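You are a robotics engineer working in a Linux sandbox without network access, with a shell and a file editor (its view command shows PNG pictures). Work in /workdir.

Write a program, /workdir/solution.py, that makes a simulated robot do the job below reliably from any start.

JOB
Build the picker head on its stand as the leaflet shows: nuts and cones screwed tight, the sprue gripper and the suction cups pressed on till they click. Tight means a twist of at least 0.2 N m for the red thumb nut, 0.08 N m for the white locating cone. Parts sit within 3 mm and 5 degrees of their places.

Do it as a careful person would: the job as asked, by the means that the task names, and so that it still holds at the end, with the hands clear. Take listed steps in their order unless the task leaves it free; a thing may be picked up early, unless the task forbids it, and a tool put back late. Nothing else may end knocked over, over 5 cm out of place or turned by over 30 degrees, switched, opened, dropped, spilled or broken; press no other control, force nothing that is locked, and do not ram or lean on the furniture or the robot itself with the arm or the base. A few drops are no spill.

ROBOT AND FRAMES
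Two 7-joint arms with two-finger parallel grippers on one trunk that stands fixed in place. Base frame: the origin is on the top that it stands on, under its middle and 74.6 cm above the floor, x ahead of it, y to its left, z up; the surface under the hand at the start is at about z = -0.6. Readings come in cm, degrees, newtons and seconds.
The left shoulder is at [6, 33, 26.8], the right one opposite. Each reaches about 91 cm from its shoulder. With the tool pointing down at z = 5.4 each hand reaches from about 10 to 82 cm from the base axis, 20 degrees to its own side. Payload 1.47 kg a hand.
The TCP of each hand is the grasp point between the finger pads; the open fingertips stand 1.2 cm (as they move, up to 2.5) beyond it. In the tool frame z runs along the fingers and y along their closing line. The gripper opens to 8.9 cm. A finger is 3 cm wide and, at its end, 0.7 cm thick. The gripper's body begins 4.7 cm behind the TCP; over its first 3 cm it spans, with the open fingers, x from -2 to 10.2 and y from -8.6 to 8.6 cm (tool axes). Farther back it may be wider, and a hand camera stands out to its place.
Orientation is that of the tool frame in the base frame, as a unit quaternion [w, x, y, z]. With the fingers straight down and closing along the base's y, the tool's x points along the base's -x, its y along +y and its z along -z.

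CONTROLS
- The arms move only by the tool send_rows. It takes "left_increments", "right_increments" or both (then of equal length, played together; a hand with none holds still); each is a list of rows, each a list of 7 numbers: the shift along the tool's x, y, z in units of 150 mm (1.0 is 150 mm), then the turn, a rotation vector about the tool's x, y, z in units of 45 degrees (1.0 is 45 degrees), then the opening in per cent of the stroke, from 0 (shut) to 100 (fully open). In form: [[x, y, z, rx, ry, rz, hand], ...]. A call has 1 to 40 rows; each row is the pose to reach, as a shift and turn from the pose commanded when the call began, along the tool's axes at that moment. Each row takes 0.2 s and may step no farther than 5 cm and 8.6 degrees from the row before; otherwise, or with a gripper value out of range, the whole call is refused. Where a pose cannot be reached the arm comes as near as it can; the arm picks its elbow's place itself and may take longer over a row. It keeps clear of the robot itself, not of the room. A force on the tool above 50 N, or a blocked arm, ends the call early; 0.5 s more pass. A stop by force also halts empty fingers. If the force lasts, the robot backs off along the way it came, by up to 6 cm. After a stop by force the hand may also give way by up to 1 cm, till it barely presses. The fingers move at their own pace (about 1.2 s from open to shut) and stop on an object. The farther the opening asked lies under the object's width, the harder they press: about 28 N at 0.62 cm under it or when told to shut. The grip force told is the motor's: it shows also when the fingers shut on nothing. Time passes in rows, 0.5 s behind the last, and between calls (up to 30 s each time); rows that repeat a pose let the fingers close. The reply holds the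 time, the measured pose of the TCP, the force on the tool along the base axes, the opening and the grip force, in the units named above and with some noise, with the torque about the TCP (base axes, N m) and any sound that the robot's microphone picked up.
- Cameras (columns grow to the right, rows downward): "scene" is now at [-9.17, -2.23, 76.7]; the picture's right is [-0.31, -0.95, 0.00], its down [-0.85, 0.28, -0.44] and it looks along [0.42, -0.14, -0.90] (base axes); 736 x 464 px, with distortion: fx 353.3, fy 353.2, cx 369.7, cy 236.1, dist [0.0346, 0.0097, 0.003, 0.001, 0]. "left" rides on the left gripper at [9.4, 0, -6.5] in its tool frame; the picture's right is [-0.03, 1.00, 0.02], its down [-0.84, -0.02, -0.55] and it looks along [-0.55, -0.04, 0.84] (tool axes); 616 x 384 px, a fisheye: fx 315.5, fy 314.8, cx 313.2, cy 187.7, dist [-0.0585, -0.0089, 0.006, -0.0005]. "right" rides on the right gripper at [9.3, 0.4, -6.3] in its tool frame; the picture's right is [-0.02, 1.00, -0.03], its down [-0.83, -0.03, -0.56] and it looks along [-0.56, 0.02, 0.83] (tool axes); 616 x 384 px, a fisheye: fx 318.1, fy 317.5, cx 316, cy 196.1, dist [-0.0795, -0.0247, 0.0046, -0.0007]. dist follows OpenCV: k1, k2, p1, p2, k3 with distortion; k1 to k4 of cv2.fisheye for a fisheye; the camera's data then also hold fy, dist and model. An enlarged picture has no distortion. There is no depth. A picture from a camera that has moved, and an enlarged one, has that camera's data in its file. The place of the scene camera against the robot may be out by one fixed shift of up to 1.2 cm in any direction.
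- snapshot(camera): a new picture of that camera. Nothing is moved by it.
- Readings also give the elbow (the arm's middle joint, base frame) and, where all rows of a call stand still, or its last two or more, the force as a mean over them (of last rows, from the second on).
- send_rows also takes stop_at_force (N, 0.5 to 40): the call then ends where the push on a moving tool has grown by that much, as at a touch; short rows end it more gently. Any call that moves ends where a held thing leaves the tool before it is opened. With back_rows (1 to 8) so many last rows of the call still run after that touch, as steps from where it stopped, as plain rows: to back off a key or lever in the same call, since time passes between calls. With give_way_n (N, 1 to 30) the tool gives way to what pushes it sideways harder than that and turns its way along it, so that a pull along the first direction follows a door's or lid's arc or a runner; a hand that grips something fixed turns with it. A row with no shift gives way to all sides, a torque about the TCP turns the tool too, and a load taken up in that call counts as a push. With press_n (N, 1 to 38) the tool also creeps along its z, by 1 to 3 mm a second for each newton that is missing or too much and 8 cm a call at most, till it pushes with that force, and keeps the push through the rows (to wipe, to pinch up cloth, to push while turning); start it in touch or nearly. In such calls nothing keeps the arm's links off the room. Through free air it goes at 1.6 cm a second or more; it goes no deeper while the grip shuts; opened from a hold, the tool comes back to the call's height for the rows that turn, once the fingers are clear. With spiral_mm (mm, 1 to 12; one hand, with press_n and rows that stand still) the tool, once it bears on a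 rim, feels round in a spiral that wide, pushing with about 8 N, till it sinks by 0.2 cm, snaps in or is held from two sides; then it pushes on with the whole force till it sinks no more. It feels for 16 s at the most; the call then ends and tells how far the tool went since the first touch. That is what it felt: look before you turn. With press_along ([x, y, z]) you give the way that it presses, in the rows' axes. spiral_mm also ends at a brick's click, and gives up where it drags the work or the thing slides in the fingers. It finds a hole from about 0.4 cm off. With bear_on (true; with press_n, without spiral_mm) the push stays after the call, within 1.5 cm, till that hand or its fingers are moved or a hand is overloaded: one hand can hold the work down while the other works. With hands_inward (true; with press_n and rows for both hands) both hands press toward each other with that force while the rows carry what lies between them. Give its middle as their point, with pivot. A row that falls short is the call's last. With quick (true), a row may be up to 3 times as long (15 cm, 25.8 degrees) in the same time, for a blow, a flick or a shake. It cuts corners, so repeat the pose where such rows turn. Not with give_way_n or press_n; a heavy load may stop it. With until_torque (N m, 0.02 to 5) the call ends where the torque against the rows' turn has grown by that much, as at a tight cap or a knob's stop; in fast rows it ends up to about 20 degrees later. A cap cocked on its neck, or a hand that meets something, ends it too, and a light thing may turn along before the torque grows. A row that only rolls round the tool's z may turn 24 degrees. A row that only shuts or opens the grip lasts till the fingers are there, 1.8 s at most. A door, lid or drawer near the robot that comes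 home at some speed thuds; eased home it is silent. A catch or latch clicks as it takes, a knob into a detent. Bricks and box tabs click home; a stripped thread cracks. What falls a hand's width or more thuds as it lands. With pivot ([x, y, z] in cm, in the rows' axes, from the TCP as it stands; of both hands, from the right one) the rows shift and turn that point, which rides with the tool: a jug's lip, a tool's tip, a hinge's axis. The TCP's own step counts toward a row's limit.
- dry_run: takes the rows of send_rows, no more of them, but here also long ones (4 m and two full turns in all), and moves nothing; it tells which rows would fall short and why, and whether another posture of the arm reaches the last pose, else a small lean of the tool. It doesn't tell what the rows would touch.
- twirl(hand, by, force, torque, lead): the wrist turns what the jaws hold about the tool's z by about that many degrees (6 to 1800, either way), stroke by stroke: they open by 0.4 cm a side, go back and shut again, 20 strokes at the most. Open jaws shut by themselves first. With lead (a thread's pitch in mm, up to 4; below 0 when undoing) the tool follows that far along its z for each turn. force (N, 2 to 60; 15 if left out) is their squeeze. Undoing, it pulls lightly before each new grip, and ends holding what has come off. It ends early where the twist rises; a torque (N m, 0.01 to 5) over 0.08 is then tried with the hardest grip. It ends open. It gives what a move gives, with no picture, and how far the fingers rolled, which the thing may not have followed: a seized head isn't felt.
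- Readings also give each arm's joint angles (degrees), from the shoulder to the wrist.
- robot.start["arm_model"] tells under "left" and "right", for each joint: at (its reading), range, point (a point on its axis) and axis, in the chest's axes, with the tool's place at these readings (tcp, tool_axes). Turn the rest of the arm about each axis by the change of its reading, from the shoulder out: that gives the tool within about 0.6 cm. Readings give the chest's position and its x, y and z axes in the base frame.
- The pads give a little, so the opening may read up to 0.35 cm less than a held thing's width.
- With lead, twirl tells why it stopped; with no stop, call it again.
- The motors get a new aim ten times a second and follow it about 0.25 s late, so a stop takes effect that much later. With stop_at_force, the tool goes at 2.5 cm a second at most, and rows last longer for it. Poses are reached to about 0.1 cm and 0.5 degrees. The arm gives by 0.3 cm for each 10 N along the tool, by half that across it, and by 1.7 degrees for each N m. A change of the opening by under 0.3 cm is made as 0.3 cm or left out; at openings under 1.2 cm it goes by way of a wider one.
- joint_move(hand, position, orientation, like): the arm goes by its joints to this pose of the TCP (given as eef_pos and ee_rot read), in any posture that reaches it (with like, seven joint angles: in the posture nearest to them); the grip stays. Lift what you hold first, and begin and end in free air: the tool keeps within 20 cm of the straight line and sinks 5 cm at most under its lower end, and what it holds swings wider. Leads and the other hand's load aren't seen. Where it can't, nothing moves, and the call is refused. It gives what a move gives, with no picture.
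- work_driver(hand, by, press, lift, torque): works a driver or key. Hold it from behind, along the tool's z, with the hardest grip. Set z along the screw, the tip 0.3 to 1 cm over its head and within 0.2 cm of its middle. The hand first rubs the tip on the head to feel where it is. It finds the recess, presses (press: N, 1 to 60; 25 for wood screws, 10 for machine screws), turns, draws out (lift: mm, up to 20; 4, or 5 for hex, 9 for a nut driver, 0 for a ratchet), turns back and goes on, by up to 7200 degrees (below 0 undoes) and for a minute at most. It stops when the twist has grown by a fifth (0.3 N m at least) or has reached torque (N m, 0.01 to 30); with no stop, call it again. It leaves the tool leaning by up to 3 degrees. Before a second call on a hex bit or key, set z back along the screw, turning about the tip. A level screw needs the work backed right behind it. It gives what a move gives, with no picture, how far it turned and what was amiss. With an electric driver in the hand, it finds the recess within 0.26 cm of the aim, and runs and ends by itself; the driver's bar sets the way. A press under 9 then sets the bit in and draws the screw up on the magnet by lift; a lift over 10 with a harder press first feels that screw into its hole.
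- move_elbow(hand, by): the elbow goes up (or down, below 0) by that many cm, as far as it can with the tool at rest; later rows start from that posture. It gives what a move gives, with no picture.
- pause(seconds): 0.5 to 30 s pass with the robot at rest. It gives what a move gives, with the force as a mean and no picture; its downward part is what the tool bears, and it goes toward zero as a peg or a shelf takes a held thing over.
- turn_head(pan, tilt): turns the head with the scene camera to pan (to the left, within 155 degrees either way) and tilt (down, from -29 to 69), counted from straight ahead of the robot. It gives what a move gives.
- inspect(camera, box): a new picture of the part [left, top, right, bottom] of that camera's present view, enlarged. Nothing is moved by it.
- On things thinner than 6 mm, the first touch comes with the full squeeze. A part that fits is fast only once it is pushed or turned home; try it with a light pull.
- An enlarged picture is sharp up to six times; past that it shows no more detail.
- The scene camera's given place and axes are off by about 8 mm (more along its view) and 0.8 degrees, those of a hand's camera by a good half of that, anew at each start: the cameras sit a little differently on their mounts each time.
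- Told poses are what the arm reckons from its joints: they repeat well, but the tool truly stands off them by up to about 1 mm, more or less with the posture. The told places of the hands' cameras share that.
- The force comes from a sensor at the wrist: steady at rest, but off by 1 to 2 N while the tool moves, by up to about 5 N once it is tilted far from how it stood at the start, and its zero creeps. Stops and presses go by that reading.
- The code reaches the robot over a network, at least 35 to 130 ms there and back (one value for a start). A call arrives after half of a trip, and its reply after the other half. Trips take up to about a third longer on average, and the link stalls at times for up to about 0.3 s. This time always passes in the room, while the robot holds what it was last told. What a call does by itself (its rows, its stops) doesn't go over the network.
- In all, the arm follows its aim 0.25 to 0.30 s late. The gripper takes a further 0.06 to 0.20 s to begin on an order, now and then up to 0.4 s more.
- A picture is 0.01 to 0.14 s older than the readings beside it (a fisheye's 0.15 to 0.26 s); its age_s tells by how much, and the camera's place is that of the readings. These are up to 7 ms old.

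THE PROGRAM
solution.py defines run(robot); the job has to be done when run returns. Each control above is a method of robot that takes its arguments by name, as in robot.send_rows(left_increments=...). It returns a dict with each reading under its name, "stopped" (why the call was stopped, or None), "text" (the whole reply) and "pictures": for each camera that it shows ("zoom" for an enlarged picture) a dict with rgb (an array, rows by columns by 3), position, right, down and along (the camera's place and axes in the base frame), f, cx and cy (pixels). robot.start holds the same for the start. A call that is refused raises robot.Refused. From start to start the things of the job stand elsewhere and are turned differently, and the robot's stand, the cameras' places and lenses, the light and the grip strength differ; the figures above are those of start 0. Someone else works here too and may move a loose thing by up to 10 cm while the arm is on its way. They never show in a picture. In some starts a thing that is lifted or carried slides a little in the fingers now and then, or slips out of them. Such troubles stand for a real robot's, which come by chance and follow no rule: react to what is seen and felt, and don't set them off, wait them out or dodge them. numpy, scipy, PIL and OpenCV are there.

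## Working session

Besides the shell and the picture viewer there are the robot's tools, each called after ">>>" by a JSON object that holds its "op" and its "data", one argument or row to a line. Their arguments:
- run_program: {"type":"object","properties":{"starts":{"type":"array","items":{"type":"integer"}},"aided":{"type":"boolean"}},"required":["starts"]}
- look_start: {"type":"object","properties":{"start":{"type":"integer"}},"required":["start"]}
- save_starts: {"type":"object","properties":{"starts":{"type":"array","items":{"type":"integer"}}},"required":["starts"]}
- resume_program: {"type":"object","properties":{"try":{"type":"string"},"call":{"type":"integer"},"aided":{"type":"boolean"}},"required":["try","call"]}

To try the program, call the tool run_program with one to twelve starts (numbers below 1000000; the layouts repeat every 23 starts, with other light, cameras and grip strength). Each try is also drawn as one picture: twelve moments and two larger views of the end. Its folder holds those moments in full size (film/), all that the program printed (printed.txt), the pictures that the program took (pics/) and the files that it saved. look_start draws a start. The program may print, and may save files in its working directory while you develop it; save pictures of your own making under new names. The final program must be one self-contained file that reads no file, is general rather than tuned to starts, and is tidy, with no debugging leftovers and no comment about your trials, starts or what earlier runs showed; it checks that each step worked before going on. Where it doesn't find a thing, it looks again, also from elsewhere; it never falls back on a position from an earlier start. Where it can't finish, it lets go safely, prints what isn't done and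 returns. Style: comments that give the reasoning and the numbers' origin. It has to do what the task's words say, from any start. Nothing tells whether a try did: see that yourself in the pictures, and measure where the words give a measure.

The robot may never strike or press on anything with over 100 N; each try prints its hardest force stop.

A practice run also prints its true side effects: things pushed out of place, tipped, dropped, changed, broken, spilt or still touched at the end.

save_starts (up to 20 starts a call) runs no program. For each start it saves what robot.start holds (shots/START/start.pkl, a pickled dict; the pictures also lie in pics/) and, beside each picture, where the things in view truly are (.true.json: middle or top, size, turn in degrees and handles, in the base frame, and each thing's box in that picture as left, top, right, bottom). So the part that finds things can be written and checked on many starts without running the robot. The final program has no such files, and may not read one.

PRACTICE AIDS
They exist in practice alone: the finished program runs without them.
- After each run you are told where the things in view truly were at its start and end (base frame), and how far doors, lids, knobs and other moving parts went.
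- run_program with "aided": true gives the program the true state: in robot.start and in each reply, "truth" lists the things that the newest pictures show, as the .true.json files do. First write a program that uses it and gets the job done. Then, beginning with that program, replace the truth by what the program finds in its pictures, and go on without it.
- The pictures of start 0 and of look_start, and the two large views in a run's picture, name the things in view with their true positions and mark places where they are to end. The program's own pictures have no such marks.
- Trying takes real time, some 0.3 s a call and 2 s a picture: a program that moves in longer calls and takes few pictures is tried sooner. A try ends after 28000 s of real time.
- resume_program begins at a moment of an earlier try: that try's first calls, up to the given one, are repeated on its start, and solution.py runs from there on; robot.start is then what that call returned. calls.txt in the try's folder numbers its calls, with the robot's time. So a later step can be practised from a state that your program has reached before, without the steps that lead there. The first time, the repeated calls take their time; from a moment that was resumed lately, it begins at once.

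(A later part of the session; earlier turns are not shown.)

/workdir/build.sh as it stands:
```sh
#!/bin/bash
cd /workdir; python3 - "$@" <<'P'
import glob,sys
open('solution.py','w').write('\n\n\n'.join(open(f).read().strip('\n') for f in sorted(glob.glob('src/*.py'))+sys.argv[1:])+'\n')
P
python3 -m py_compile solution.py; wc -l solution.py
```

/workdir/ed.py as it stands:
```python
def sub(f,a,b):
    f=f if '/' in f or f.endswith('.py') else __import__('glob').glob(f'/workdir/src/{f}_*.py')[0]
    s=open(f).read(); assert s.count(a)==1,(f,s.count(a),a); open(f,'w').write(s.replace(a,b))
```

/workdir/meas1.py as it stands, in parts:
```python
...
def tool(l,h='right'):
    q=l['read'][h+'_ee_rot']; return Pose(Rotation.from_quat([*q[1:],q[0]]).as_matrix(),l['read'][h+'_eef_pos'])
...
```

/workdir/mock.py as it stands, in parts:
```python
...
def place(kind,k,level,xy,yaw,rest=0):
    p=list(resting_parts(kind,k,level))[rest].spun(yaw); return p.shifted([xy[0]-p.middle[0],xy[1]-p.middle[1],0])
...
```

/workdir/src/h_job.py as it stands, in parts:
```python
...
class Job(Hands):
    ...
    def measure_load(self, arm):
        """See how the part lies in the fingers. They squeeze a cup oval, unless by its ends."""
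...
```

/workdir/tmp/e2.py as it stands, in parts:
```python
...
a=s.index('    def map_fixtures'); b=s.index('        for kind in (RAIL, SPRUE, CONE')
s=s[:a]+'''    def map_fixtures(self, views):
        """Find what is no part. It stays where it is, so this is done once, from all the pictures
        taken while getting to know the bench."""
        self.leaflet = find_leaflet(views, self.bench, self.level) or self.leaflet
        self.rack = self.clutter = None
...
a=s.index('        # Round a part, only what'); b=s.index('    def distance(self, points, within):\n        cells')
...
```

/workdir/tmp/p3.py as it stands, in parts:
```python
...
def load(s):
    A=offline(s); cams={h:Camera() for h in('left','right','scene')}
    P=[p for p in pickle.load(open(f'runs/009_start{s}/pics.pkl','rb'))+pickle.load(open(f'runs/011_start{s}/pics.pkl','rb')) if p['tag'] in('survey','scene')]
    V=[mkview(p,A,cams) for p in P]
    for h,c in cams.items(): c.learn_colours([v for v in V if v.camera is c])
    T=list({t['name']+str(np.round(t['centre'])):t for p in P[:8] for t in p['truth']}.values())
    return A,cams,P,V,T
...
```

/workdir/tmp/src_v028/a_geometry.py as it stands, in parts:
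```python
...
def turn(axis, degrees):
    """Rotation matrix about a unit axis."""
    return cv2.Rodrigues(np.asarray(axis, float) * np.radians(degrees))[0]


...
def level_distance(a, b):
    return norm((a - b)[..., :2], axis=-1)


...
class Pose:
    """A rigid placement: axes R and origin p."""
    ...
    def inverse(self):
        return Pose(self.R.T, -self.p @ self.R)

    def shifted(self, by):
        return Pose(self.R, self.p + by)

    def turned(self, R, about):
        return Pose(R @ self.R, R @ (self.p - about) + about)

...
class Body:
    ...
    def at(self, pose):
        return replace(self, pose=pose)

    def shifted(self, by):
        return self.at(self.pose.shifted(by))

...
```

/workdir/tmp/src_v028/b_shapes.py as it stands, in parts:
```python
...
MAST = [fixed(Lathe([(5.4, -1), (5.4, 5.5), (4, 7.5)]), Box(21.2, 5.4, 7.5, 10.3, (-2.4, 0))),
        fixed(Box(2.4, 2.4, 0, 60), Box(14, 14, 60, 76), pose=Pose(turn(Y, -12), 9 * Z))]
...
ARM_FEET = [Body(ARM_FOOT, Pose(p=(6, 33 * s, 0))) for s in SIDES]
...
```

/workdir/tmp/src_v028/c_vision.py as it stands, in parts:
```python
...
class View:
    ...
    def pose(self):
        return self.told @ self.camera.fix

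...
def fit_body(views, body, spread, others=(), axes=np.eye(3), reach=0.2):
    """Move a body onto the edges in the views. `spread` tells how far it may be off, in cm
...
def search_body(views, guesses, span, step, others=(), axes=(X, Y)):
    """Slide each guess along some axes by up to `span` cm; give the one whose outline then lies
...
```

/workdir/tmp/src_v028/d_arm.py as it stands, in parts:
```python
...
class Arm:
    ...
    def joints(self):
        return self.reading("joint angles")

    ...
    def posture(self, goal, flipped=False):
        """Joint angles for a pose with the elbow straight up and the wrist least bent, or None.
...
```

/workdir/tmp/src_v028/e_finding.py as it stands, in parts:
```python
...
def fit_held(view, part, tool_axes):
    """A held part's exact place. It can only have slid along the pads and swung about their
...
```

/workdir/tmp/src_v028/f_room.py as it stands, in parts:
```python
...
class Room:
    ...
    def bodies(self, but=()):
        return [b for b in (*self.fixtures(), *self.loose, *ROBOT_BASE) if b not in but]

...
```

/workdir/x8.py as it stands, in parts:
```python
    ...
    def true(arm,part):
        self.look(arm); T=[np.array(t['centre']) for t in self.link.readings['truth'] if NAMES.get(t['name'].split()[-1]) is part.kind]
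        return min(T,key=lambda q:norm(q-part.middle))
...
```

```bash
cd /workdir && PYTHONPATH=. python3 - <<'EOF'
from ed import sub
sub('e','''    """A held part's exact place. It can only have slid along the pads and swung about their
    closing line; each wider swing is believed only if it explains the picture clearly better."""
    seen = search_body([view], [part], 0.2, 0.04, axes=tool_axes.T[:2])
    seen, best = fit_body([view], seen, [0.1, 0.05, 0.04, 0.5, 1, 0.5], (), tool_axes, 0.1)
    part = seen if best > 0.6 else part
''','''    """A held part's exact place and the share of its edges found. It can only have slid along
    the pads and swung about their closing line; each wider swing is believed only if it explains
    the picture clearly better."""
    seen = search_body([view], [part], 0.2, 0.04, axes=tool_axes.T[:2])
    fit = seen, best = fit_body([view], seen, [0.1, 0.05, 0.04, 0.5, 1, 0.5], (), tool_axes, 0.1)
    part = seen if best > 0.6 else part
''')
sub('e','''            seen = slid
        best = max(best, share)
    return seen
''','''            fit = slid, share
        best = max(best, share)
    return fit
''')
sub('h','''        """See how the part lies in the fingers. They squeeze a cup oval, unless by its ends."""
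''','''        """See how the part lies in the fingers, which squeeze a cup oval unless they have it by
        its ends. Tells whether it could be made out."""
''')
sub('h','''        arm.load = arm.load.at(tool.inverse() @ fit_held(view, part, tool.R).pose)
''','''        seen, share = fit_held(view, part, tool.R)
        arm.load = arm.load.at(tool.inverse() @ seen.pose)
        return share > 0.55
''')
sub('h','''            self.measure_load(arm)
            change = levelling''','''            is_made_out = self.measure_load(arm)
            change = levelling''')
sub('h','''            if arm.pose.p[2] > pose.p[2] + 1.2:
''','''            # A part that can't be made out may just hang lower than it is thought to.
            if is_made_out and arm.pose.p[2] > pose.p[2] + 1.2:
''')
EOF
grep -n "" runs/029_start22/log.txt | cut -c1-220 | grep -n "gripper" | head -60
```

```text
58:58: MAP (rail@[30.07 -0.91 0.09]/0 rail@[22.55 -0.64 0.09]/0 gripper@[37.84 -32.58 0.10]/90 cone@[41.54 -19.84 0.10]/90 cone@[13.02 -25.63 0.10]/90 stem@[10.04 -46.43 1.42]/0 stem@[29.84 -66.38 1.42]/0 stem@[18.73 -43.25
316:316: MAP (rail@[22.64 -0.73 0.09]/0 rail@[30.17 -1.02 0.09]/0 gripper@[37.83 -32.75 0.09]/90 cone@[28.80 19.12 0.09]/90 cone@[41.61 -19.98 0.10]/90 stem@[29.71 -66.38 1.42]/0 stem@[18.64 -43.44 1.42]/0 stem@[9.88 -46.59 
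929:929:=== FILL 6 gripper@[28.07 -22.80 5.98]/0 call 513
930:930:< direct gripper@[28.07 -22.80 5.98]/0 (gripper@[37.83 -32.75 0.09]/90) = None
931:931:> make_ready (gripper@[37.83 -32.75 0.09]/90)
932:932: > move_aside gripper@[37.83 -32.75 0.09]/90
933:933:  < moving gripper@[37.83 -32.75 0.09]/90 = (R[38.04 -32.97 1.93]y134p0o3.9c0.7 G(-226,0,0.0))
934:934:  > pick gripper@[37.83 -32.75 0.09]/90 R[38.04 -32.97 1.93]y134p0o3.9c0.7 G(-226,0,0.0)
947:947:   > locate R gripper@[37.83 -32.75 0.09]/90
949:949:    ~ fit_resting gripper@[37.83 -32.72 0.09]/90 moved [-0.02 0.10 -0.00] [-0.00 -0.00 -0.26] share 0.56
950:950:    ~ fit_resting gripper@[39.43 -34.46 0.09]/90 moved [-0.04 0.07 -0.00] [-0.00 -0.00 1.11] share 0.29
951:951:    ~ fit_resting gripper@[40.06 -34.97 2.55]/0 moved [-0.04 0.08 0.00] [-0.00 0.00 -2.50] share 0.39
952:952:    ~ fit_resting gripper@[37.94 -33.09 0.39]/90 moved [-0.02 0.03 -0.00] [-0.00 0.00 1.24] share 0.21
953:953:    ~ fit_resting gripper@[39.78 -34.60 0.39]/90 moved [0.03 0.05 -0.00] [-0.00 0.00 0.59] share 0.14
954:954:    ~ fit_resting gripper@[37.83 -32.72 0.09]/90 moved [0.00 0.04 -0.00] [-0.00 -0.00 -0.25] share 0.56
955:955:    ~ fit_resting gripper@[39.38 -34.35 0.09]/90 moved [0.02 0.02 -0.00] [0.00 0.00 0.33] share 0.34
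956:956:    ~ fit_resting gripper@[37.83 -32.72 0.09]/90 moved [-0.00 0.00 -0.00] [-0.00 -0.00 -0.01] share 0.56
957:957:    ~ fit_resting gripper@[39.45 -34.42 0.09]/90 moved [0.05 -0.04 -0.00] [-0.00 -0.00 -1.46] share 0.24
958:958:   < locate  = gripper@[37.83 -32.72 0.09]/90
972:972:   ! approach TROUBLE the sprue gripper left the fingers
973:973:> recover the sprue gripper left the fingers
989:989:> inspect_seat L gripper@[28.07 -22.80 5.98]/0
995:995: ~ inspect_seat gripper@[28.05 -22.77 6.22]/0 moved [-0.01 0.01 0.03] [-0.04 -0.05 -0.03] share 0.27
996:996: ~ inspect_seat gripper@[28.14 -22.65 5.94]/1 moved [-0.02 -0.01 -0.05] [-0.85 0.50 0.02] share 0.28
1048:1048: MAP (gripper@[40.05 -22.07 0.10]/90 stem@[18.73 -43.24 1.42]/0 stem@[10.03 -46.43 1.42]/0 stem@[29.84 -66.31 1.42]/0 stem@[27.47 -44.07 1.42]/0 cup@[30.10 -33.82 0.31]/0 cup@[46.71 -51.54 0.31]/0 cup@[21.79 -40.16 
1049:1049:< direct gripper@[28.07 -22.80 5.98]/0 (gripper@[40.05 -22.07 0.10]/90) = None
1050:1050:> make_ready (gripper@[40.05 -22.07 0.10]/90)
1051:1051: > move_aside gripper@[40.05 -22.07 0.10]/90
1052:1052:  < moving gripper@[40.05 -22.07 0.10]/90 = (R[40.56 -21.50 2.16]y-132p-15o3.9c0.9 G(-132,-15,0.0))
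1053:1053:  > pick gripper@[40.05 -22.07 0.10]/90 R[40.56 -21.50 2.16]y-132p-15o3.9c0.9 G(-132,-15,0.0)
1060:1060:   > locate R gripper@[40.05 -22.07 0.10]/90
1062:1062:    ~ fit_resting gripper@[41.71 -20.46 0.09]/90 moved [0.01 0.02 -0.00] [0.00 0.00 1.10] share 0.39
1063:1063:    ~ fit_resting gripper@[40.12 -22.20 0.09]/90 moved [0.04 -0.01 -0.00] [-0.00 0.00 1.18] share 0.69
1064:1064:    ~ fit_resting gripper@[40.45 -21.24 2.55]/0 moved [-0.01 0.02 0.00] [-0.00 -0.00 0.59] share 0.21
1065:1065:    ~ fit_resting gripper@[41.75 -20.01 0.39]/90 moved [0.00 0.02 -0.00] [0.00 -0.00 4.14] share 0.20
1066:1066:    ~ fit_resting gripper@[40.08 -21.64 0.39]/90 moved [-0.05 -0.00 0.00] [0.00 -0.00 2.00] share 0.28
1067:1067:    ~ fit_resting gripper@[40.12 -22.20 0.09]/90 moved [0.07 0.07 -0.00] [-0.00 0.00 0.07] share 0.69
1068:1068:    ~ fit_resting gripper@[41.71 -20.46 0.09]/90 moved [0.07 0.07 -0.00] [0.00 0.00 0.04] share 0.39
1069:1069:    ~ fit_resting gripper@[40.12 -22.20 0.09]/90 moved [-0.00 -0.00 -0.00] [-0.00 0.00 0.01] share 0.69
1070:1070:    ~ fit_resting gripper@[41.71 -20.46 0.09]/90 moved [-0.00 0.00 -0.00] [-0.00 0.00 -0.02] share 0.39
1071:1071:   < locate  = gripper@[40.12 -22.20 0.09]/90
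1085:1085:    ~ fit_held gripper@[29.55 -0.99 7.11]/90 moved [0.03 -0.01 -0.01] [0.04 -0.04 0.05] share 0.40
1086:1086:    ~ fit_held gripper@[29.85 -0.93 6.93]/89 moved [0.00 0.05 0.00] [-0.02 0.61 -0.13] share 0.79
1087:1087:    ~ fit_held gripper@[29.85 -0.93 6.93]/89 moved [0.09 0.05 -0.05] [-0.02 -0.33 -0.13] share 0.79
1095:1095:< direct gripper@[28.07 -22.80 5.98]/0 (gripper@[29.55 -0.94 0.09]/90) = None
1096:1096:> make_ready (gripper@[29.55 -0.94 0.09]/90)
1097:1097: > move_aside gripper@[29.55 -0.94 0.09]/90
1098:1098:   < direct gripper@[28.07 -22.80 5.98]/0 (gripper@[15.56 -4.21 2.55]/0) False = (gripper@[15.56 -4.21 2.55]/0 L[15.56 -4.21 4.57]y-180p0o3.9c0.1 G(-180,0,0.0))
1099:1099:   < direct gripper@[28.07 -22.80 5.98]/0 (gripper@[15.89 1.76 2.55]/0) False = (gripper@[15.89 1.76 2.55]/0 L[15.89 1.76 4.57]y-180p0o3.9c0.3 G(-180,0,0.0))
1100:1100:   < direct gripper@[28.07 -22.80 5.98]/0 (gripper@[15.89 1.76 2.55]/0) False = (gripper@[15.89 1.76 2.55]/0 L[15.89 1.76 4.57]y-150p0o3.9c0.4 G(-150,0,0.0))
1101:1101:   < direct gripper@[28.07 -22.80 5.98]/0 (gripper@[15.89 1.76 2.55]/0) False = (gripper@[15.89 1.76 2.55]/0 L[15.89 1.76 4.57]y150p0o3.9c0.6 G(-210,0,0.0))
1102:1102:   < direct gripper@[28.07 -22.80 5.98]/0 (gripper@[30.20 10.98 2.55]/0) False = (gripper@[30.20 10.98 2.55]/0 L[30.20 10.98 4.57]y-180p0o3.9c0.3 G(-180,0,0.0))
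1103:1103:   < direct gripper@[28.07 -22.80 5.98]/0 (gripper@[30.20 10.98 2.55]/0) False = (gripper@[30.20 10.98 2.55]/0 L[30.20 10.98 4.57]y0p0o3.9c0.3 G(0,0,0.0))
1104:1104:   < direct gripper@[28.07 -22.80 5.98]/0 (gripper@[30.20 10.98 2.55]/0) False = (gripper@[30.20 10.98 2.55]/0 L[30.20 10.98 4.57]y120p0o3.9c0.3 G(-240,0,0.0))
1105:1105:   < direct gripper@[28.07 -22.80 5.98]/0 (gripper@[18.18 7.63 2.55]/0) False = (gripper@[18.18 7.63 2.55]/0 L[18.18 7.63 4.57]y-180p0o3.9c1.0 G(-180,0,0.0))
1106:1106:   < direct gripper@[28.07 -22.80 5.98]/0 (gripper@[18.18 7.63 2.55]/0) False = (gripper@[18.18 7.63 2.55]/0 L[18.18 7.63 4.57]y-150p0o3.9c1.0 G(-150,0,0.0))
1107:1107:   < direct gripper@[28.07 -22.80 5.98]/0 (gripper@[18.18 7.63 2.55]/0) False = (gripper@[18.18 7.63 2.55]/0 L[18.18 7.63 4.57]y150p0o3.9c1.0 G(-210,0,0.0))
1108:1108:  < moving gripper@[29.55 -0.94 0.09]/90 = (R[29.57 -0.94 2.28]y180p-27o3.9c0.7 G(180,-27,0.0))
1109:1109:  > pick gripper@[29.55 -0.94 0.09]/90 R[29.57 -0.94 2.28]y180p-27o3.9c0.7 G(180,-27,0.0)
1114:1114:   > locate R gripper@[29.55 -0.94 0.09]/90
```

```bash
cd /workdir; git status 2>/dev/null | head -3; grep -n "is_made_out" src/h_job.py; ls runs/025_start19 runs/025_start19/film | head -40; cat runs/025_start19/printed.txt | head -8; wc -l runs/025_start19/calls.txt; sed -n 1,3p runs/025_start19/calls.txt | cut -c1-300
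```

```text
330:            is_made_out = self.measure_load(arm)
342:            if is_made_out and arm.pose.p[2] > pose.p[2] + 1.2:
runs/025_start19:
calls.txt
film
film.png
pics
printed.txt
solution.py

runs/025_start19/film:
00_0s.png
01_69s.png
02_196s.png
03_432s.png
04_943s.png
05_1521s.png
06_2086s.png
07_3164s.png
08_3696s.png
09_4316s.png
10_5303s.png
11_6118s.png
Trying again: the fingers did not get the locating cone.
Trying again: the cup stem left the fingers.
Trying again: the cup stem left the fingers.
Trying again: the cup stem left the fingers.
Trying again: the suction cup left the fingers.
Trying again: no part that is needed can be taken.
Trying again: no part that is needed can be taken.
Trying again: no part that is needed can be taken.
3502 runs/025_start19/calls.txt
1 1.4 s turn_head
2 2.5 s pause
3 2.6 s snapshot
```

```bash
cd /workdir && nproc && free -g | head -2 && cat mock.py | cut -c1-420
```

```text
2
               total        used        free      shared  buff/cache   available
Mem:               3           0           3           0           0           3
"""mock.py SEED...  kinematic mock of the whole job (seeds <100: known layouts). Logs in tmp/mock/SEED/."""
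import os,sys,glob,copy
os.environ['OMP_NUM_THREADS']=os.environ['OPENBLAS_NUM_THREADS']='1'
exec(open('/workdir/dev.py').read())
NAMES={'rail':RAIL,'nut':NUT,'cone':CONE,'gripper':SPRUE,'stem':STEM,'cup':CUP}
LAY=pickle.load(open('/workdir/tmp/layouts.pkl','rb'))
def place(kind,k,level,xy,yaw,rest=0):
    p=list(resting_parts(kind,k,level))[rest].spun(yaw); return p.shifted([xy[0]-p.middle[0],xy[1]-p.middle[1],0])
def sep(a,b): return b.distance(a.skin(.4),3).min()
def layout(seed):
    rng=np.random.default_rng(seed); s=seed if seed<100 else list(LAY)[seed%8]; l=LAY[s]; b=l['bench']; lv=l['level']; k=l['stand'][2]
    M=Pose() if seed<100 else Pose().turned(turn(Z,rng.uniform(-5,5)),l['stand'][0]).shifted([rng.uniform(-1,2),rng.uniform(-2,2),0])
    if seed>=100: k=rng.uniform(.92,1.07)
    room=Room(); room.bench=fixed(Box(2*b[2][0],2*b[2][1],-1,0),pose=M@Pose(turn(Z,b[1]),b[0])); room.level=lv
    room.stand=Body(STAND,M@Pose(turn(Z,b[1]+90),[*l['stand'][0][:2],lv+4.4*k]),k)
    for t in l['T']:
        P=M@Pose(turn(Z,t['yaw']),[*t['centre'][:2],lv])
        if t['name']=='leaflet': room.leaflet=Body(LEAFLET_SHAPE,P,t['size'][0]/43.5)
        if t['name']=='stem rack': room.rack=Body(RACK_SHAPE,P,k)
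        if seed<100 and (kind:=NAMES.get(t['name'].split()[-1])): room.loose.append(place(kind,k,lv,t['centre'],t['yaw']))
    if seed>=100:
        rel={kind:[] for kind in KINDS}
        for m in LAY.values():
            for t in m['T']:
                if (kind:=NAMES.get(t['name'].split()[-1])): rel[kind].append(Pose(turn(Z,m['bench'][1]),m['stand'][0]).local(np.array(t['centre'])))
        F=Pose(room.bench.pose.R,room.stand.pose.p)
        for kind in KINDS:
            pool=rel[kind] if kind is RAIL else rel[kind]*3+sum((rel[q] for q in KINDS[1:]),[])
            while room.lacking(kind):
                p=place(kind,k,lv,F(pool[rng.integers(len(pool))]+rng.normal(0,3.5,3)),rng.uniform(0,360))
                if fits_in(room,p): room.loose.append(p)
    return room
def fits_in(room,p):
    return inset(room.bench,p.skin(1)).min()>4 and all(sep(p,o)>(.2 if o.shape in(STAND,STAND_FOOT) and p.spins_freely else .9) for o in room.bodies()) and min(level_distance(p.middle,f.pose.p) for f in ARM_FEET+[MAST[0]])>10 and norm(p.middle)<75
class Robot:
    class Refused(Exception): pass
    def __init__(s): s.start=pickle.load(open('/workdir/shots/0/start.pkl','rb')); s.worst=[]
    def out(s,arm=None,q=None,T=None,stopped=None,text=''):
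        r=dict(stopped=stopped,text=text,pictures={})
        if arm:
            x,y,z,w=Rotation.from_matrix(T.R).as_quat(); n=arm.name
            r.update({n+'_eef_pos':T.p,n+'_ee_rot':[w,x,y,z],n+'_joint angles':q,n+'_gripper_width':arm.opening,n+'_grasp_force':20,n+'_contact_force':[0,0,0]})
        return r
    def arm(s,n): return JOB.arms[n.startswith('right')]
    def pause(s,**k): return s.out()
    def dry_run(s,**k): return s.out()
    def joint_move(s,hand,like,**k): a=s.arm(hand); q=np.array(like); return s.out(a,q,a.forward(q)[0])
    def twirl(s,hand,**k):
        a=s.arm(hand); q=a.joints; q[6]=RNG.uniform(-170,170); return s.out(a,q,Pose(a.forward(q)[0].R,a.pose.p),'rose to the torque') if min(JOB.planner.gaps(a,a.forward(q)[0],q,a.opening,[(m,.5) for m in MAST]))>-.5 else s.out(stopped='rose to the torque')
    def send_rows(s,**k):
        key=[n for n in k if n.endswith('_increments')][0]; a=s.arm(key); r=np.array(k[key][-1]); T=a.pose@Pose(turn(r[3:6],45),r[:3]*15); q=a.posture(T)
        if q is None or abs(q-a.joints).max()>200:
            q=a.joints
            for _ in range(20):
                F,P,A=a.forward(q); J=np.vstack([np.cross(A,F.p-P).T*np.pi/180,A.T/5]); q=np.clip(q+J.T@np.linalg.solve(J@J.T+1e-4*np.eye(6),np.r_[T.p-F.p,turn_vector(T.R@F.R.T)/5]),*(a.limits+[-3,3]).T)
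            T=a.forward(q)[0]
        return s.out(a,q,T,text='heard: snap' if a.opening==0 else '')
def prepare(self):
    self.room=ROOM; self.planner=Planner(self.room,self.arms)
    for arm in self.arms:
        P=next(P for P in(arm.perch(b*arm.inward,r,40,90) for b,r in((-10,25),(20,36),(30,36),(-40,30))) if min(self.planner.gaps(arm,P,arm.posture(P),8.9,ROOM.obstacles()))>1)
        self.link('joint_move',hand=arm.name,like=arm.posture(P).tolist())
def update_map(self,views=()): self.map_is_stale=False; STAT['maps']+=1
def locate(self,arm,part):
    if getattr(part,'seen',0): return part
    seen=part.spun(0 if part.spins_freely else RNG.normal(0,1.)).shifted([*RNG.normal(0,.07,2),0]); seen.seen=1; self.room.loose[self.room.loose.index(part)]=seen; return seen
_insert=Job.insert
def insert(self,arm,seat): _insert(self,arm,seat); seat.there=1
def inspect_seat(self,arm,seat): arm.set_opening(6); return (seat,0.) if getattr(seat,'there',0) else (None,None)
_put=Job.put_down
def put_down(self,arm): STAT['puts']+=1; return _put(self,arm)
for f in(prepare,update_map,locate,insert,inspect_seat,put_down): setattr(Job,f.__name__,f)
Hands.look_along_bench=lambda s:ROOM.bench; Job.measure_load=lambda s,a:None; Job.seat_as_seen=lambda s,v,seat,o=():seat; Hands.view=lambda *a:None; Arm.picture=lambda *a:None
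def setup(seed):
    global RNG,ROOM,STAT
    d=f'/workdir/tmp/mock/{seed}'; os.makedirs(d,exist_ok=True); os.chdir(d); RNG=np.random.default_rng(seed); STAT=dict(maps=0,puts=0)
    exec(compile(open('/workdir/harness.py').read(),'/workdir/harness.py','exec'),globals()); globals()['record']=lambda *a:None
def one(seed):
    global ROOM,MAXT
    os.system(f'rm -rf /workdir/tmp/mock/{seed}'); setup(seed); ROOM=layout(seed); exec(open('/workdir/main.py').read(),globals()); MAXT=8
    import io,contextlib,collections
    t=time.process_time(); buf=io.StringIO(); say('MAP',fmt(ROOM.loose),'stand',fmt(ROOM.stand))
    with contextlib.redirect_stdout(buf): run(Robot())
    C=collections.Counter(l.replace('Trying again: ','') for l in buf.getvalue().splitlines() if 'is built' not in l)
    print(seed,'built',len(ROOM.built),f'{time.process_time()-t:.0f}s',NCALL[0],STAT['puts'],STAT['maps'],dict(C) or '',flush=True)
if __name__=='__main__':
    for seed in map(int,sys.argv[1:]):
        if len(sys.argv)==2: one(seed)
        elif not os.fork(): one(seed); os._exit(0)
        else: os.wait()
```

```bash
cd /workdir && ls shots | tr '\n' ' '; cat > tmp/z1.py <<'EOF'
import json,glob,numpy as np,pickle
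LAY=pickle.load(open('/workdir/tmp/layouts.pkl','rb'))
for s,l in LAY.items(): print(s,'bench',np.round(l['bench'][0],1),round(l['bench'][1],1),np.round(l['bench'][2],1),'stand',np.round(l['stand'][0],1))
for s in range(23):
    T={}
    for f in glob.glob(f'/workdir/shots/{s}/pics/*.true.json'):
        d=json.load(open(f))
        for t in (d if isinstance(d,list) else d.get('things',[])):
            c=t.get('centre') or t.get('middle') or t.get('top'); T[(t['name'],tuple(c))]=t
    if s==0: print(list(T.values())[0], {k[0] for k in T})
    o=[]
    for (n,c),t in T.items():
        if 'stand' in n or n=='leaflet': o.append(f"{n[:8]} {np.round(c[:2],1)} y{t.get('yaw')}")
    d=[(round(min(np.hypot(c[0]-6,c[1]+33),np.hypot(c[0]-6,c[1]-33),np.hypot(c[0],c[1])),1),n.split()[-1]) for (n,c) in T if n.split()[-1] in('rail','nut','cone','gripper','stem','cup')]
    print(s,o,len(d),sorted(d)[:2])
EOF
python3 tmp/z1.py
```

```text
0 1 10 11 2 23 24 25 26 27 28 29 3 30 31 32 33 34 4 48 49 5 52 56 6 7 71 72 75 8 9 94 0 bench [ 34.8 -19.    0. ] -2.3 [40.5 70.6  0.5] stand [ 28.  -18.2   3.8]
2 bench [30.5  9.   0. ] -45.0 [40.7 70.4  0.5] stand [26.  14.9  4.1]
4 bench [ 26.6 -16.6   0. ] -5.0 [41.1 71.2  0.5] stand [ 19.9 -16.2   4.1]
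5 bench [ 31.  -17.5   0. ] 0.0 [39.  68.5  0.5] stand [ 27.4 -18.    4.1]
6 bench [29.  -6.6  0. ] 6.6 [41.4 72.   0.5] stand [23.1 -7.4  3.8]
9 bench [ 30.4 -21.4   0. ] -1.2 [41.1 70.8  0.5] stand [ 24.2 -21.    3.9]
10 bench [28.6 -8.4  0. ] 5.8 [40.2 68.7  0.5] stand [ 23.1 -10.8   4.1]
11 bench [ 30.4 -15.3   0. ] 3.0 [39.6 69.4  0.5] stand [ 27.6 -18.1   3.5]
{'name': 'aluminium rail', 'centre': [12.2, -12.2, 0.4], 'size': [17.7, 2.2, 2.0], 'yaw': -62.0, 'tilt': 0, 'foot_top_z': [-0.6, 1.4], 'box': [173, -140, 278, -89]} {'red thumb nut', 'brass cup stem', 'blue suction cup', 'sprue gripper', 'leaflet', 'aluminium rail', 'white locating cone'}
0 ['leaflet [58.9 -7.8] y-96.0'] 15 [(np.float64(16.7), 'nut'), (np.float64(17.3), 'rail')]
1 ['leaflet [ 57.4 -18.1] y-78.0'] 15 [(np.float64(11.9), 'cone'), (np.float64(12.0), 'stem')]
2 ['leaflet [53.6  0.2] y-131.0'] 15 [(np.float64(10.7), 'stem'), (np.float64(13.4), 'cup')]
3 [] 15 [(np.float64(15.4), 'stem'), (np.float64(16.3), 'cup')]
4 ['leaflet [ 52.3 -27. ] y-90.0'] 15 [(np.float64(10.0), 'stem'), (np.float64(10.5), 'gripper')]
5 ['leaflet [ 59.1 -17.3] y-99.0'] 15 [(np.float64(12.0), 'nut'), (np.float64(13.7), 'gripper')]
6 ['leaflet [53.7 -1.4] y-81.0'] 15 [(np.float64(10.9), 'nut'), (np.float64(11.4), 'stem')]
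7 ['leaflet [ 59.1 -23.4] y-87.0'] 15 [(np.float64(16.3), 'cup'), (np.float64(16.5), 'stem')]
8 ['leaflet [ 55.2 -12.7] y-87.0'] 15 [(np.float64(10.9), 'cup'), (np.float64(12.6), 'nut')]
9 ['leaflet [ 56.7 -16.2] y-92.0'] 15 [(np.float64(10.0), 'cup'), (np.float64(10.0), 'gripper')]
10 [] 15 [(np.float64(10.2), 'nut'), (np.float64(11.5), 'rail')]
11 [] 15 [(np.float64(11.9), 'gripper'), (np.float64(16.5), 'cup')]
12 [] 0 []
13 [] 0 []
14 [] 0 []
15 [] 0 []
16 [] 0 []
17 [] 0 []
18 [] 0 []
19 [] 0 []
20 [] 0 []
21 [] 0 []
22 [] 0 []
```

```bash
cd /workdir && PYTHONPATH=. python3 - <<'EOF'
from ed import sub
sub('mock.py','''    if seed>=100: k=rng.uniform(.92,1.07)
''','''    while seed>=1000:   # wide spread of the stand's place
        at=np.array([rng.uniform(19,30),rng.uniform(-35,18) if seed%3==0 else rng.uniform(-35,-15),0]); yaw=rng.uniform(-12,12) if at[1]<0 else rng.uniform(-45,8)
        M=Pose().turned(turn(Z,yaw-b[1]),l['stand'][0]).shifted([*(at-l['stand'][0])[:2],0])
        if min(level_distance(at,f.pose.p) for f in ARM_FEET+[MAST[0]])>21: break
    if seed>=100: k=rng.uniform(.92,1.07)
''')
sub('mock.py','''for o in room.bodies()) and min''','''for o in room.bodies(ARM_FEET)) and min''')
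sub('mock.py','''r[:3]*15); q=a.posture(T)''','''r[:3]*15); q=a.posture(T,abs(a.joints[4])>FLIPPED_FROM)''')
sub('mock.py','MAXT=8','MAXT=12')
EOF
nohup python3 mock.py $(seq 1000 1011) > tmp/mw1.txt 2>&1 &
nohup python3 mock.py $(seq 1012 1023) > tmp/mw2.txt 2>&1 &
sleep 570; cat tmp/mw1.txt tmp/mw2.txt
```

```text
1000 built 15 158s 665 6 0 
1001 built 15 196s 590 4 1 {'no part that is needed can be taken.': 1, 'the sprue gripper needs another grip.': 1}
1002 built 15 133s 674 7 0 
1012 built 15 176s 649 5 0 
1013 built 15 197s 666 6 0 
1014 built 15 81s 572 3 0 
```

```bash
cd /workdir && sleep 575; cat tmp/mw1.txt tmp/mw2.txt
```

```text
1000 built 15 158s 665 6 0 
1001 built 15 196s 590 4 1 {'no part that is needed can be taken.': 1, 'the sprue gripper needs another grip.': 1}
1002 built 15 133s 674 7 0 
1003 built 15 119s 573 3 0 
1004 built 15 122s 605 5 0 
1005 built 15 191s 587 6 0 
1012 built 15 176s 649 5 0 
1013 built 15 197s 666 6 0 
1014 built 15 81s 572 3 0 
1015 built 15 113s 558 5 0 
1016 built 15 298s 617 5 0 {'the locating cone needs another grip.': 1}
1017 built 15 163s 577 5 0 
```

```bash
cd /workdir && sleep 575; tail -n +7 tmp/mw1.txt tmp/mw2.txt
```

```text
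==> tmp/mw1.txt <==
1006 built 15 256s 694 8 0 
1007 built 15 188s 638 5 0 
1008 built 15 173s 563 5 0 {'there is no clear way for the left arm.': 1}

==> tmp/mw2.txt <==
1018 built 15 251s 738 8 0 {'the sprue gripper needs another grip.': 1}
1019 built 15 239s 687 7 0 
1020 built 15 109s 599 6 0 
```

```bash
cd /workdir && for i in $(seq 57); do pgrep -f mock.py >/dev/null || break; sleep 10; done; tail -n +7 tmp/mw1.txt tmp/mw2.txt
```

```text
==> tmp/mw1.txt <==
1006 built 15 256s 694 8 0 
1007 built 15 188s 638 5 0 
1008 built 15 173s 563 5 0 {'there is no clear way for the left arm.': 1}
1009 built 15 179s 699 5 0 {'the rail needs another grip.': 1}
1010 built 15 146s 607 6 0 
1011 built 15 311s 745 10 0 

==> tmp/mw2.txt <==
1018 built 15 251s 738 8 0 {'the sprue gripper needs another grip.': 1}
1019 built 15 239s 687 7 0 
1020 built 15 109s 599 6 0 
1021 built 15 190s 643 5 0 
1022 built 15 170s 631 5 0 {'the sprue gripper needs another grip.': 1}
1023 built 15 189s 634 7 0 
```

```bash
cd /workdir; python3 - <<'EOF'
import re,glob
for s in range(1000,1024):
    L=open(f'/workdir/tmp/mock/{s}/log.txt').read().splitlines(); last={}; fill=None; out=[]; fl=0
    for l in L:
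        if l.startswith('=== FILL'): fill=l.split()[2]
        m=re.search(r'joint_move ([LR]) .*\[([-\d ]+)\]$',l.split(' UNLIKE')[0])
        if m: last[m[1]]=list(map(int,m[2].split())); fl+=abs(last[m[1]][4])>115
        m=re.search(r'twirl ([LR])',l)
        if m and abs(last[m[1]][4])>115: out.append((fill,m[1],last[m[1]]))
    print(s,L[0].split('stand')[1],fl,out)
EOF
grep -n "=== FILL\|twirl" runs/026_start20/log.txt | cut -c1-220
```

```text
183:=== FILL 0 rail@[32.70 -33.05 4.96]/0 call 104
285:=== FILL 1 rail@[23.85 -32.84 4.96]/0 call 161
365:=== FILL 2 nut@[32.70 -33.05 6.62]/0 call 212
511: . 299 576.6 twirl R {'by': 1800, 'force': 15, 'torque': 0.3, 'lead': 1.25} [32.68 -32.98 9.31] F [0.3, -0.2, -0.1] w 3.56 0.0 [-37 -35 43 166 34 46 176] ['fingers rolled: 1190.0', 'strokes: 7']
512: . 300 638.0 twirl R {'by': 1800, 'force': 15, 'torque': 0.3, 'lead': 1.25} [32.73 -32.95 8.91] F [0.1, -0.8, 0.0] w 3.6 0.1 [-40 -36 46 166 36 46 176] ['fingers rolled: 900.0', 'strokes: 6']
513: . 301 685.7 twirl R {'by': 1800, 'force': 15, 'torque': 0.3, 'lead': 1.25} [32.75 -32.96 8.52] F [-0.2, -0.4, 0.2] w 3.48 0.0 [-19 -28 23 168 16 39 80] STOP: the twist at the wrist rose to the torque asked for ['fin
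530:=== FILL 3 nut@[23.85 -32.84 6.62]/0 call 310
614: . 362 854.7 twirl L {'by': 1800, 'force': 15, 'torque': 0.3, 'lead': 1.25} [23.86 -32.88 9.11] F [0.0, -0.1, -0.2] w 3.56 0.0 [55 58 38 61 -34 71 -151] ['fingers rolled: 1050.0', 'strokes: 7']
615: . 363 914.2 twirl L {'by': 1800, 'force': 15, 'torque': 0.3, 'lead': 1.25} [23.83 -32.91 8.82] F [0.3, 0.0, -0.4] w 3.56 0.0 [42 79 84 59 -78 90 -176] ['fingers rolled: 613.0', 'strokes: 7']
616: . 364 977.7 twirl L {'by': 1800, 'force': 15, 'torque': 0.3, 'lead': 1.25} [23.88 -32.80 8.60] F [0.6, 0.1, -0.7] w 3.6 0.1 [56 56 34 63 -30 68 -55] ['fingers rolled: 574.0', 'strokes: 8']
617: . 365 1022.0 twirl L {'by': 1800, 'force': 15, 'torque': 0.3, 'lead': 1.25} [23.84 -32.80 8.47] F [0.6, -0.1, -0.9] w 3.44 0.1 [52 58 40 64 -36 69 -137] STOP: the twist at the wrist rose to the torque asked for ['fi
640:=== FILL 4 cone@[28.18 -37.00 7.08]/0 call 379
757: . 443 1202.6 twirl R {'by': 1800, 'force': 15, 'torque': 0.14, 'lead': 1.0} [28.29 -37.07 8.78] F [0.3, -0.8, 0.4] w 2.8 0.2 [-16 -40 6 176 7 43 14] STOP: the twist at the wrist rose to the torque asked for ['finger
774:=== FILL 5 cone@[28.37 -28.89 7.08]/0 call 452
966: . 553 1448.0 twirl L {'by': 1800, 'force': 15, 'torque': 0.14, 'lead': 1.0} [28.34 -28.89 8.92] F [1.1, 0.6, -0.3] w 2.8 0.0 [61 46 14 74 -12 62 -8] STOP: the twist at the wrist rose to the torque asked for ['finger
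983:=== FILL 6 gripper@[28.27 -32.94 6.43]/0 call 562
1161:=== FILL 7 stem@[32.54 -39.87 5.83]/0 call 652
1219:=== FILL 8 stem@[23.69 -39.66 5.83]/0 call 687Traceback (most recent call last):
  File "<stdin>", line 9, in <module>
KeyError: 'R'
```

```bash
cd /workdir && grep -m3 "joint_move" tmp/mock/1000/log.txt | cut -c1-200; python3 - <<'EOF'
import re,glob
for s in range(1000,1024):
    L=open(f'/workdir/tmp/mock/{s}/log.txt').read().splitlines(); last={}; fill=None; out=[]; fl=0
    for l in L:
        if l.startswith('=== FILL'): fill=l.split()[2]
        m=re.search(r'< route ([LR]) .*\[([-\d ]+)\]\)',l)
        if m: last[m[1]]=list(map(int,m[2].split())); fl+=abs(last[m[1]][4])>115
        m=re.search(r'> screw_tight ([LR])',l)
        if m and abs(last[m[1]][4])>115: out.append((fill,m[1],last[m[1]]))
    print(s,L[0].split('stand')[1],fl,out)
EOF
```

```text
. 1 joint_move L [30.62 37.34 40.00] F [0, 0, 0] w 8.9 20 [-10 -41 -0 123 -0 98 90] ['']
. 2 joint_move R [30.62 -37.32 40.00] F [0, 0, 0] w 8.9 20 [-10 -41 -0 123 0 98 -90] ['']
     . 4 cpu2 joint_move R [40.64 -12.99 40.00] F [0, 0, 0] w 8.9 20 [30 -14 0 103 0 91 -0] ['']
1000  body@[28.50 -18.89 3.57]y84.0k0.948 2 []
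1001  body@[28.44 -33.48 3.86]y82.8k1.015 4 []
1002  body@[23.28 -17.13 4.17]y91.3k0.948 1 []
1003  body@[26.27 -19.96 3.67]y95.4k0.971 3 []
1004  body@[28.07 -22.16 3.67]y83.2k0.926 3 []
1005  body@[26.02 9.24 3.56]y96.8k0.944 0 []
1006  body@[24.38 -17.74 3.80]y96.5k0.932 3 []
1007  body@[27.90 -23.81 3.80]y101.3k1.045 3 []
1008  body@[29.82 17.11 3.71]y89.7k0.980 0 []
1009  body@[22.09 -18.48 3.82]y92.6k1.004 3 []
1010  body@[29.80 -18.02 4.32]y95.9k0.981 1 []
1011  body@[23.61 17.07 3.79]y97.3k0.997 2 []
1012  body@[28.46 -25.13 4.03]y94.0k1.007 0 []
1013  body@[23.92 -20.76 3.79]y83.7k0.999 4 []
1014  body@[29.92 -7.90 4.30]y83.6k1.046 0 []
1015  body@[29.37 -20.62 3.70]y94.8k1.023 0 []
1016  body@[29.31 -23.44 3.93]y94.8k1.029 4 []
1017  body@[25.74 -10.06 3.55]y85.6k0.943 0 []
1018  body@[27.96 -24.44 4.24]y94.2k0.963 3 []
1019  body@[28.12 -30.75 3.63]y94.9k0.960 4 []
1020  body@[24.38 -6.20 3.91]y94.9k0.980 0 []
1021  body@[26.74 -23.49 3.93]y88.4k1.031 2 []
1022  body@[26.11 -24.72 4.27]y95.8k1.038 3 []
1023  body@[27.22 8.62 3.31]y59.2k0.933 0 []
```

```bash
cd /workdir && mkdir -p tmp/src_v030 && cp src/* tmp/src_v030/ && ./build.sh harness.py main.py && awk 'length>100{print FILENAME": "FNR}' src/*.py; df -h /workdir | tail -1
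```

```text
2754 solution.py
/dev/vda        252G   19G   63G  24% /
```

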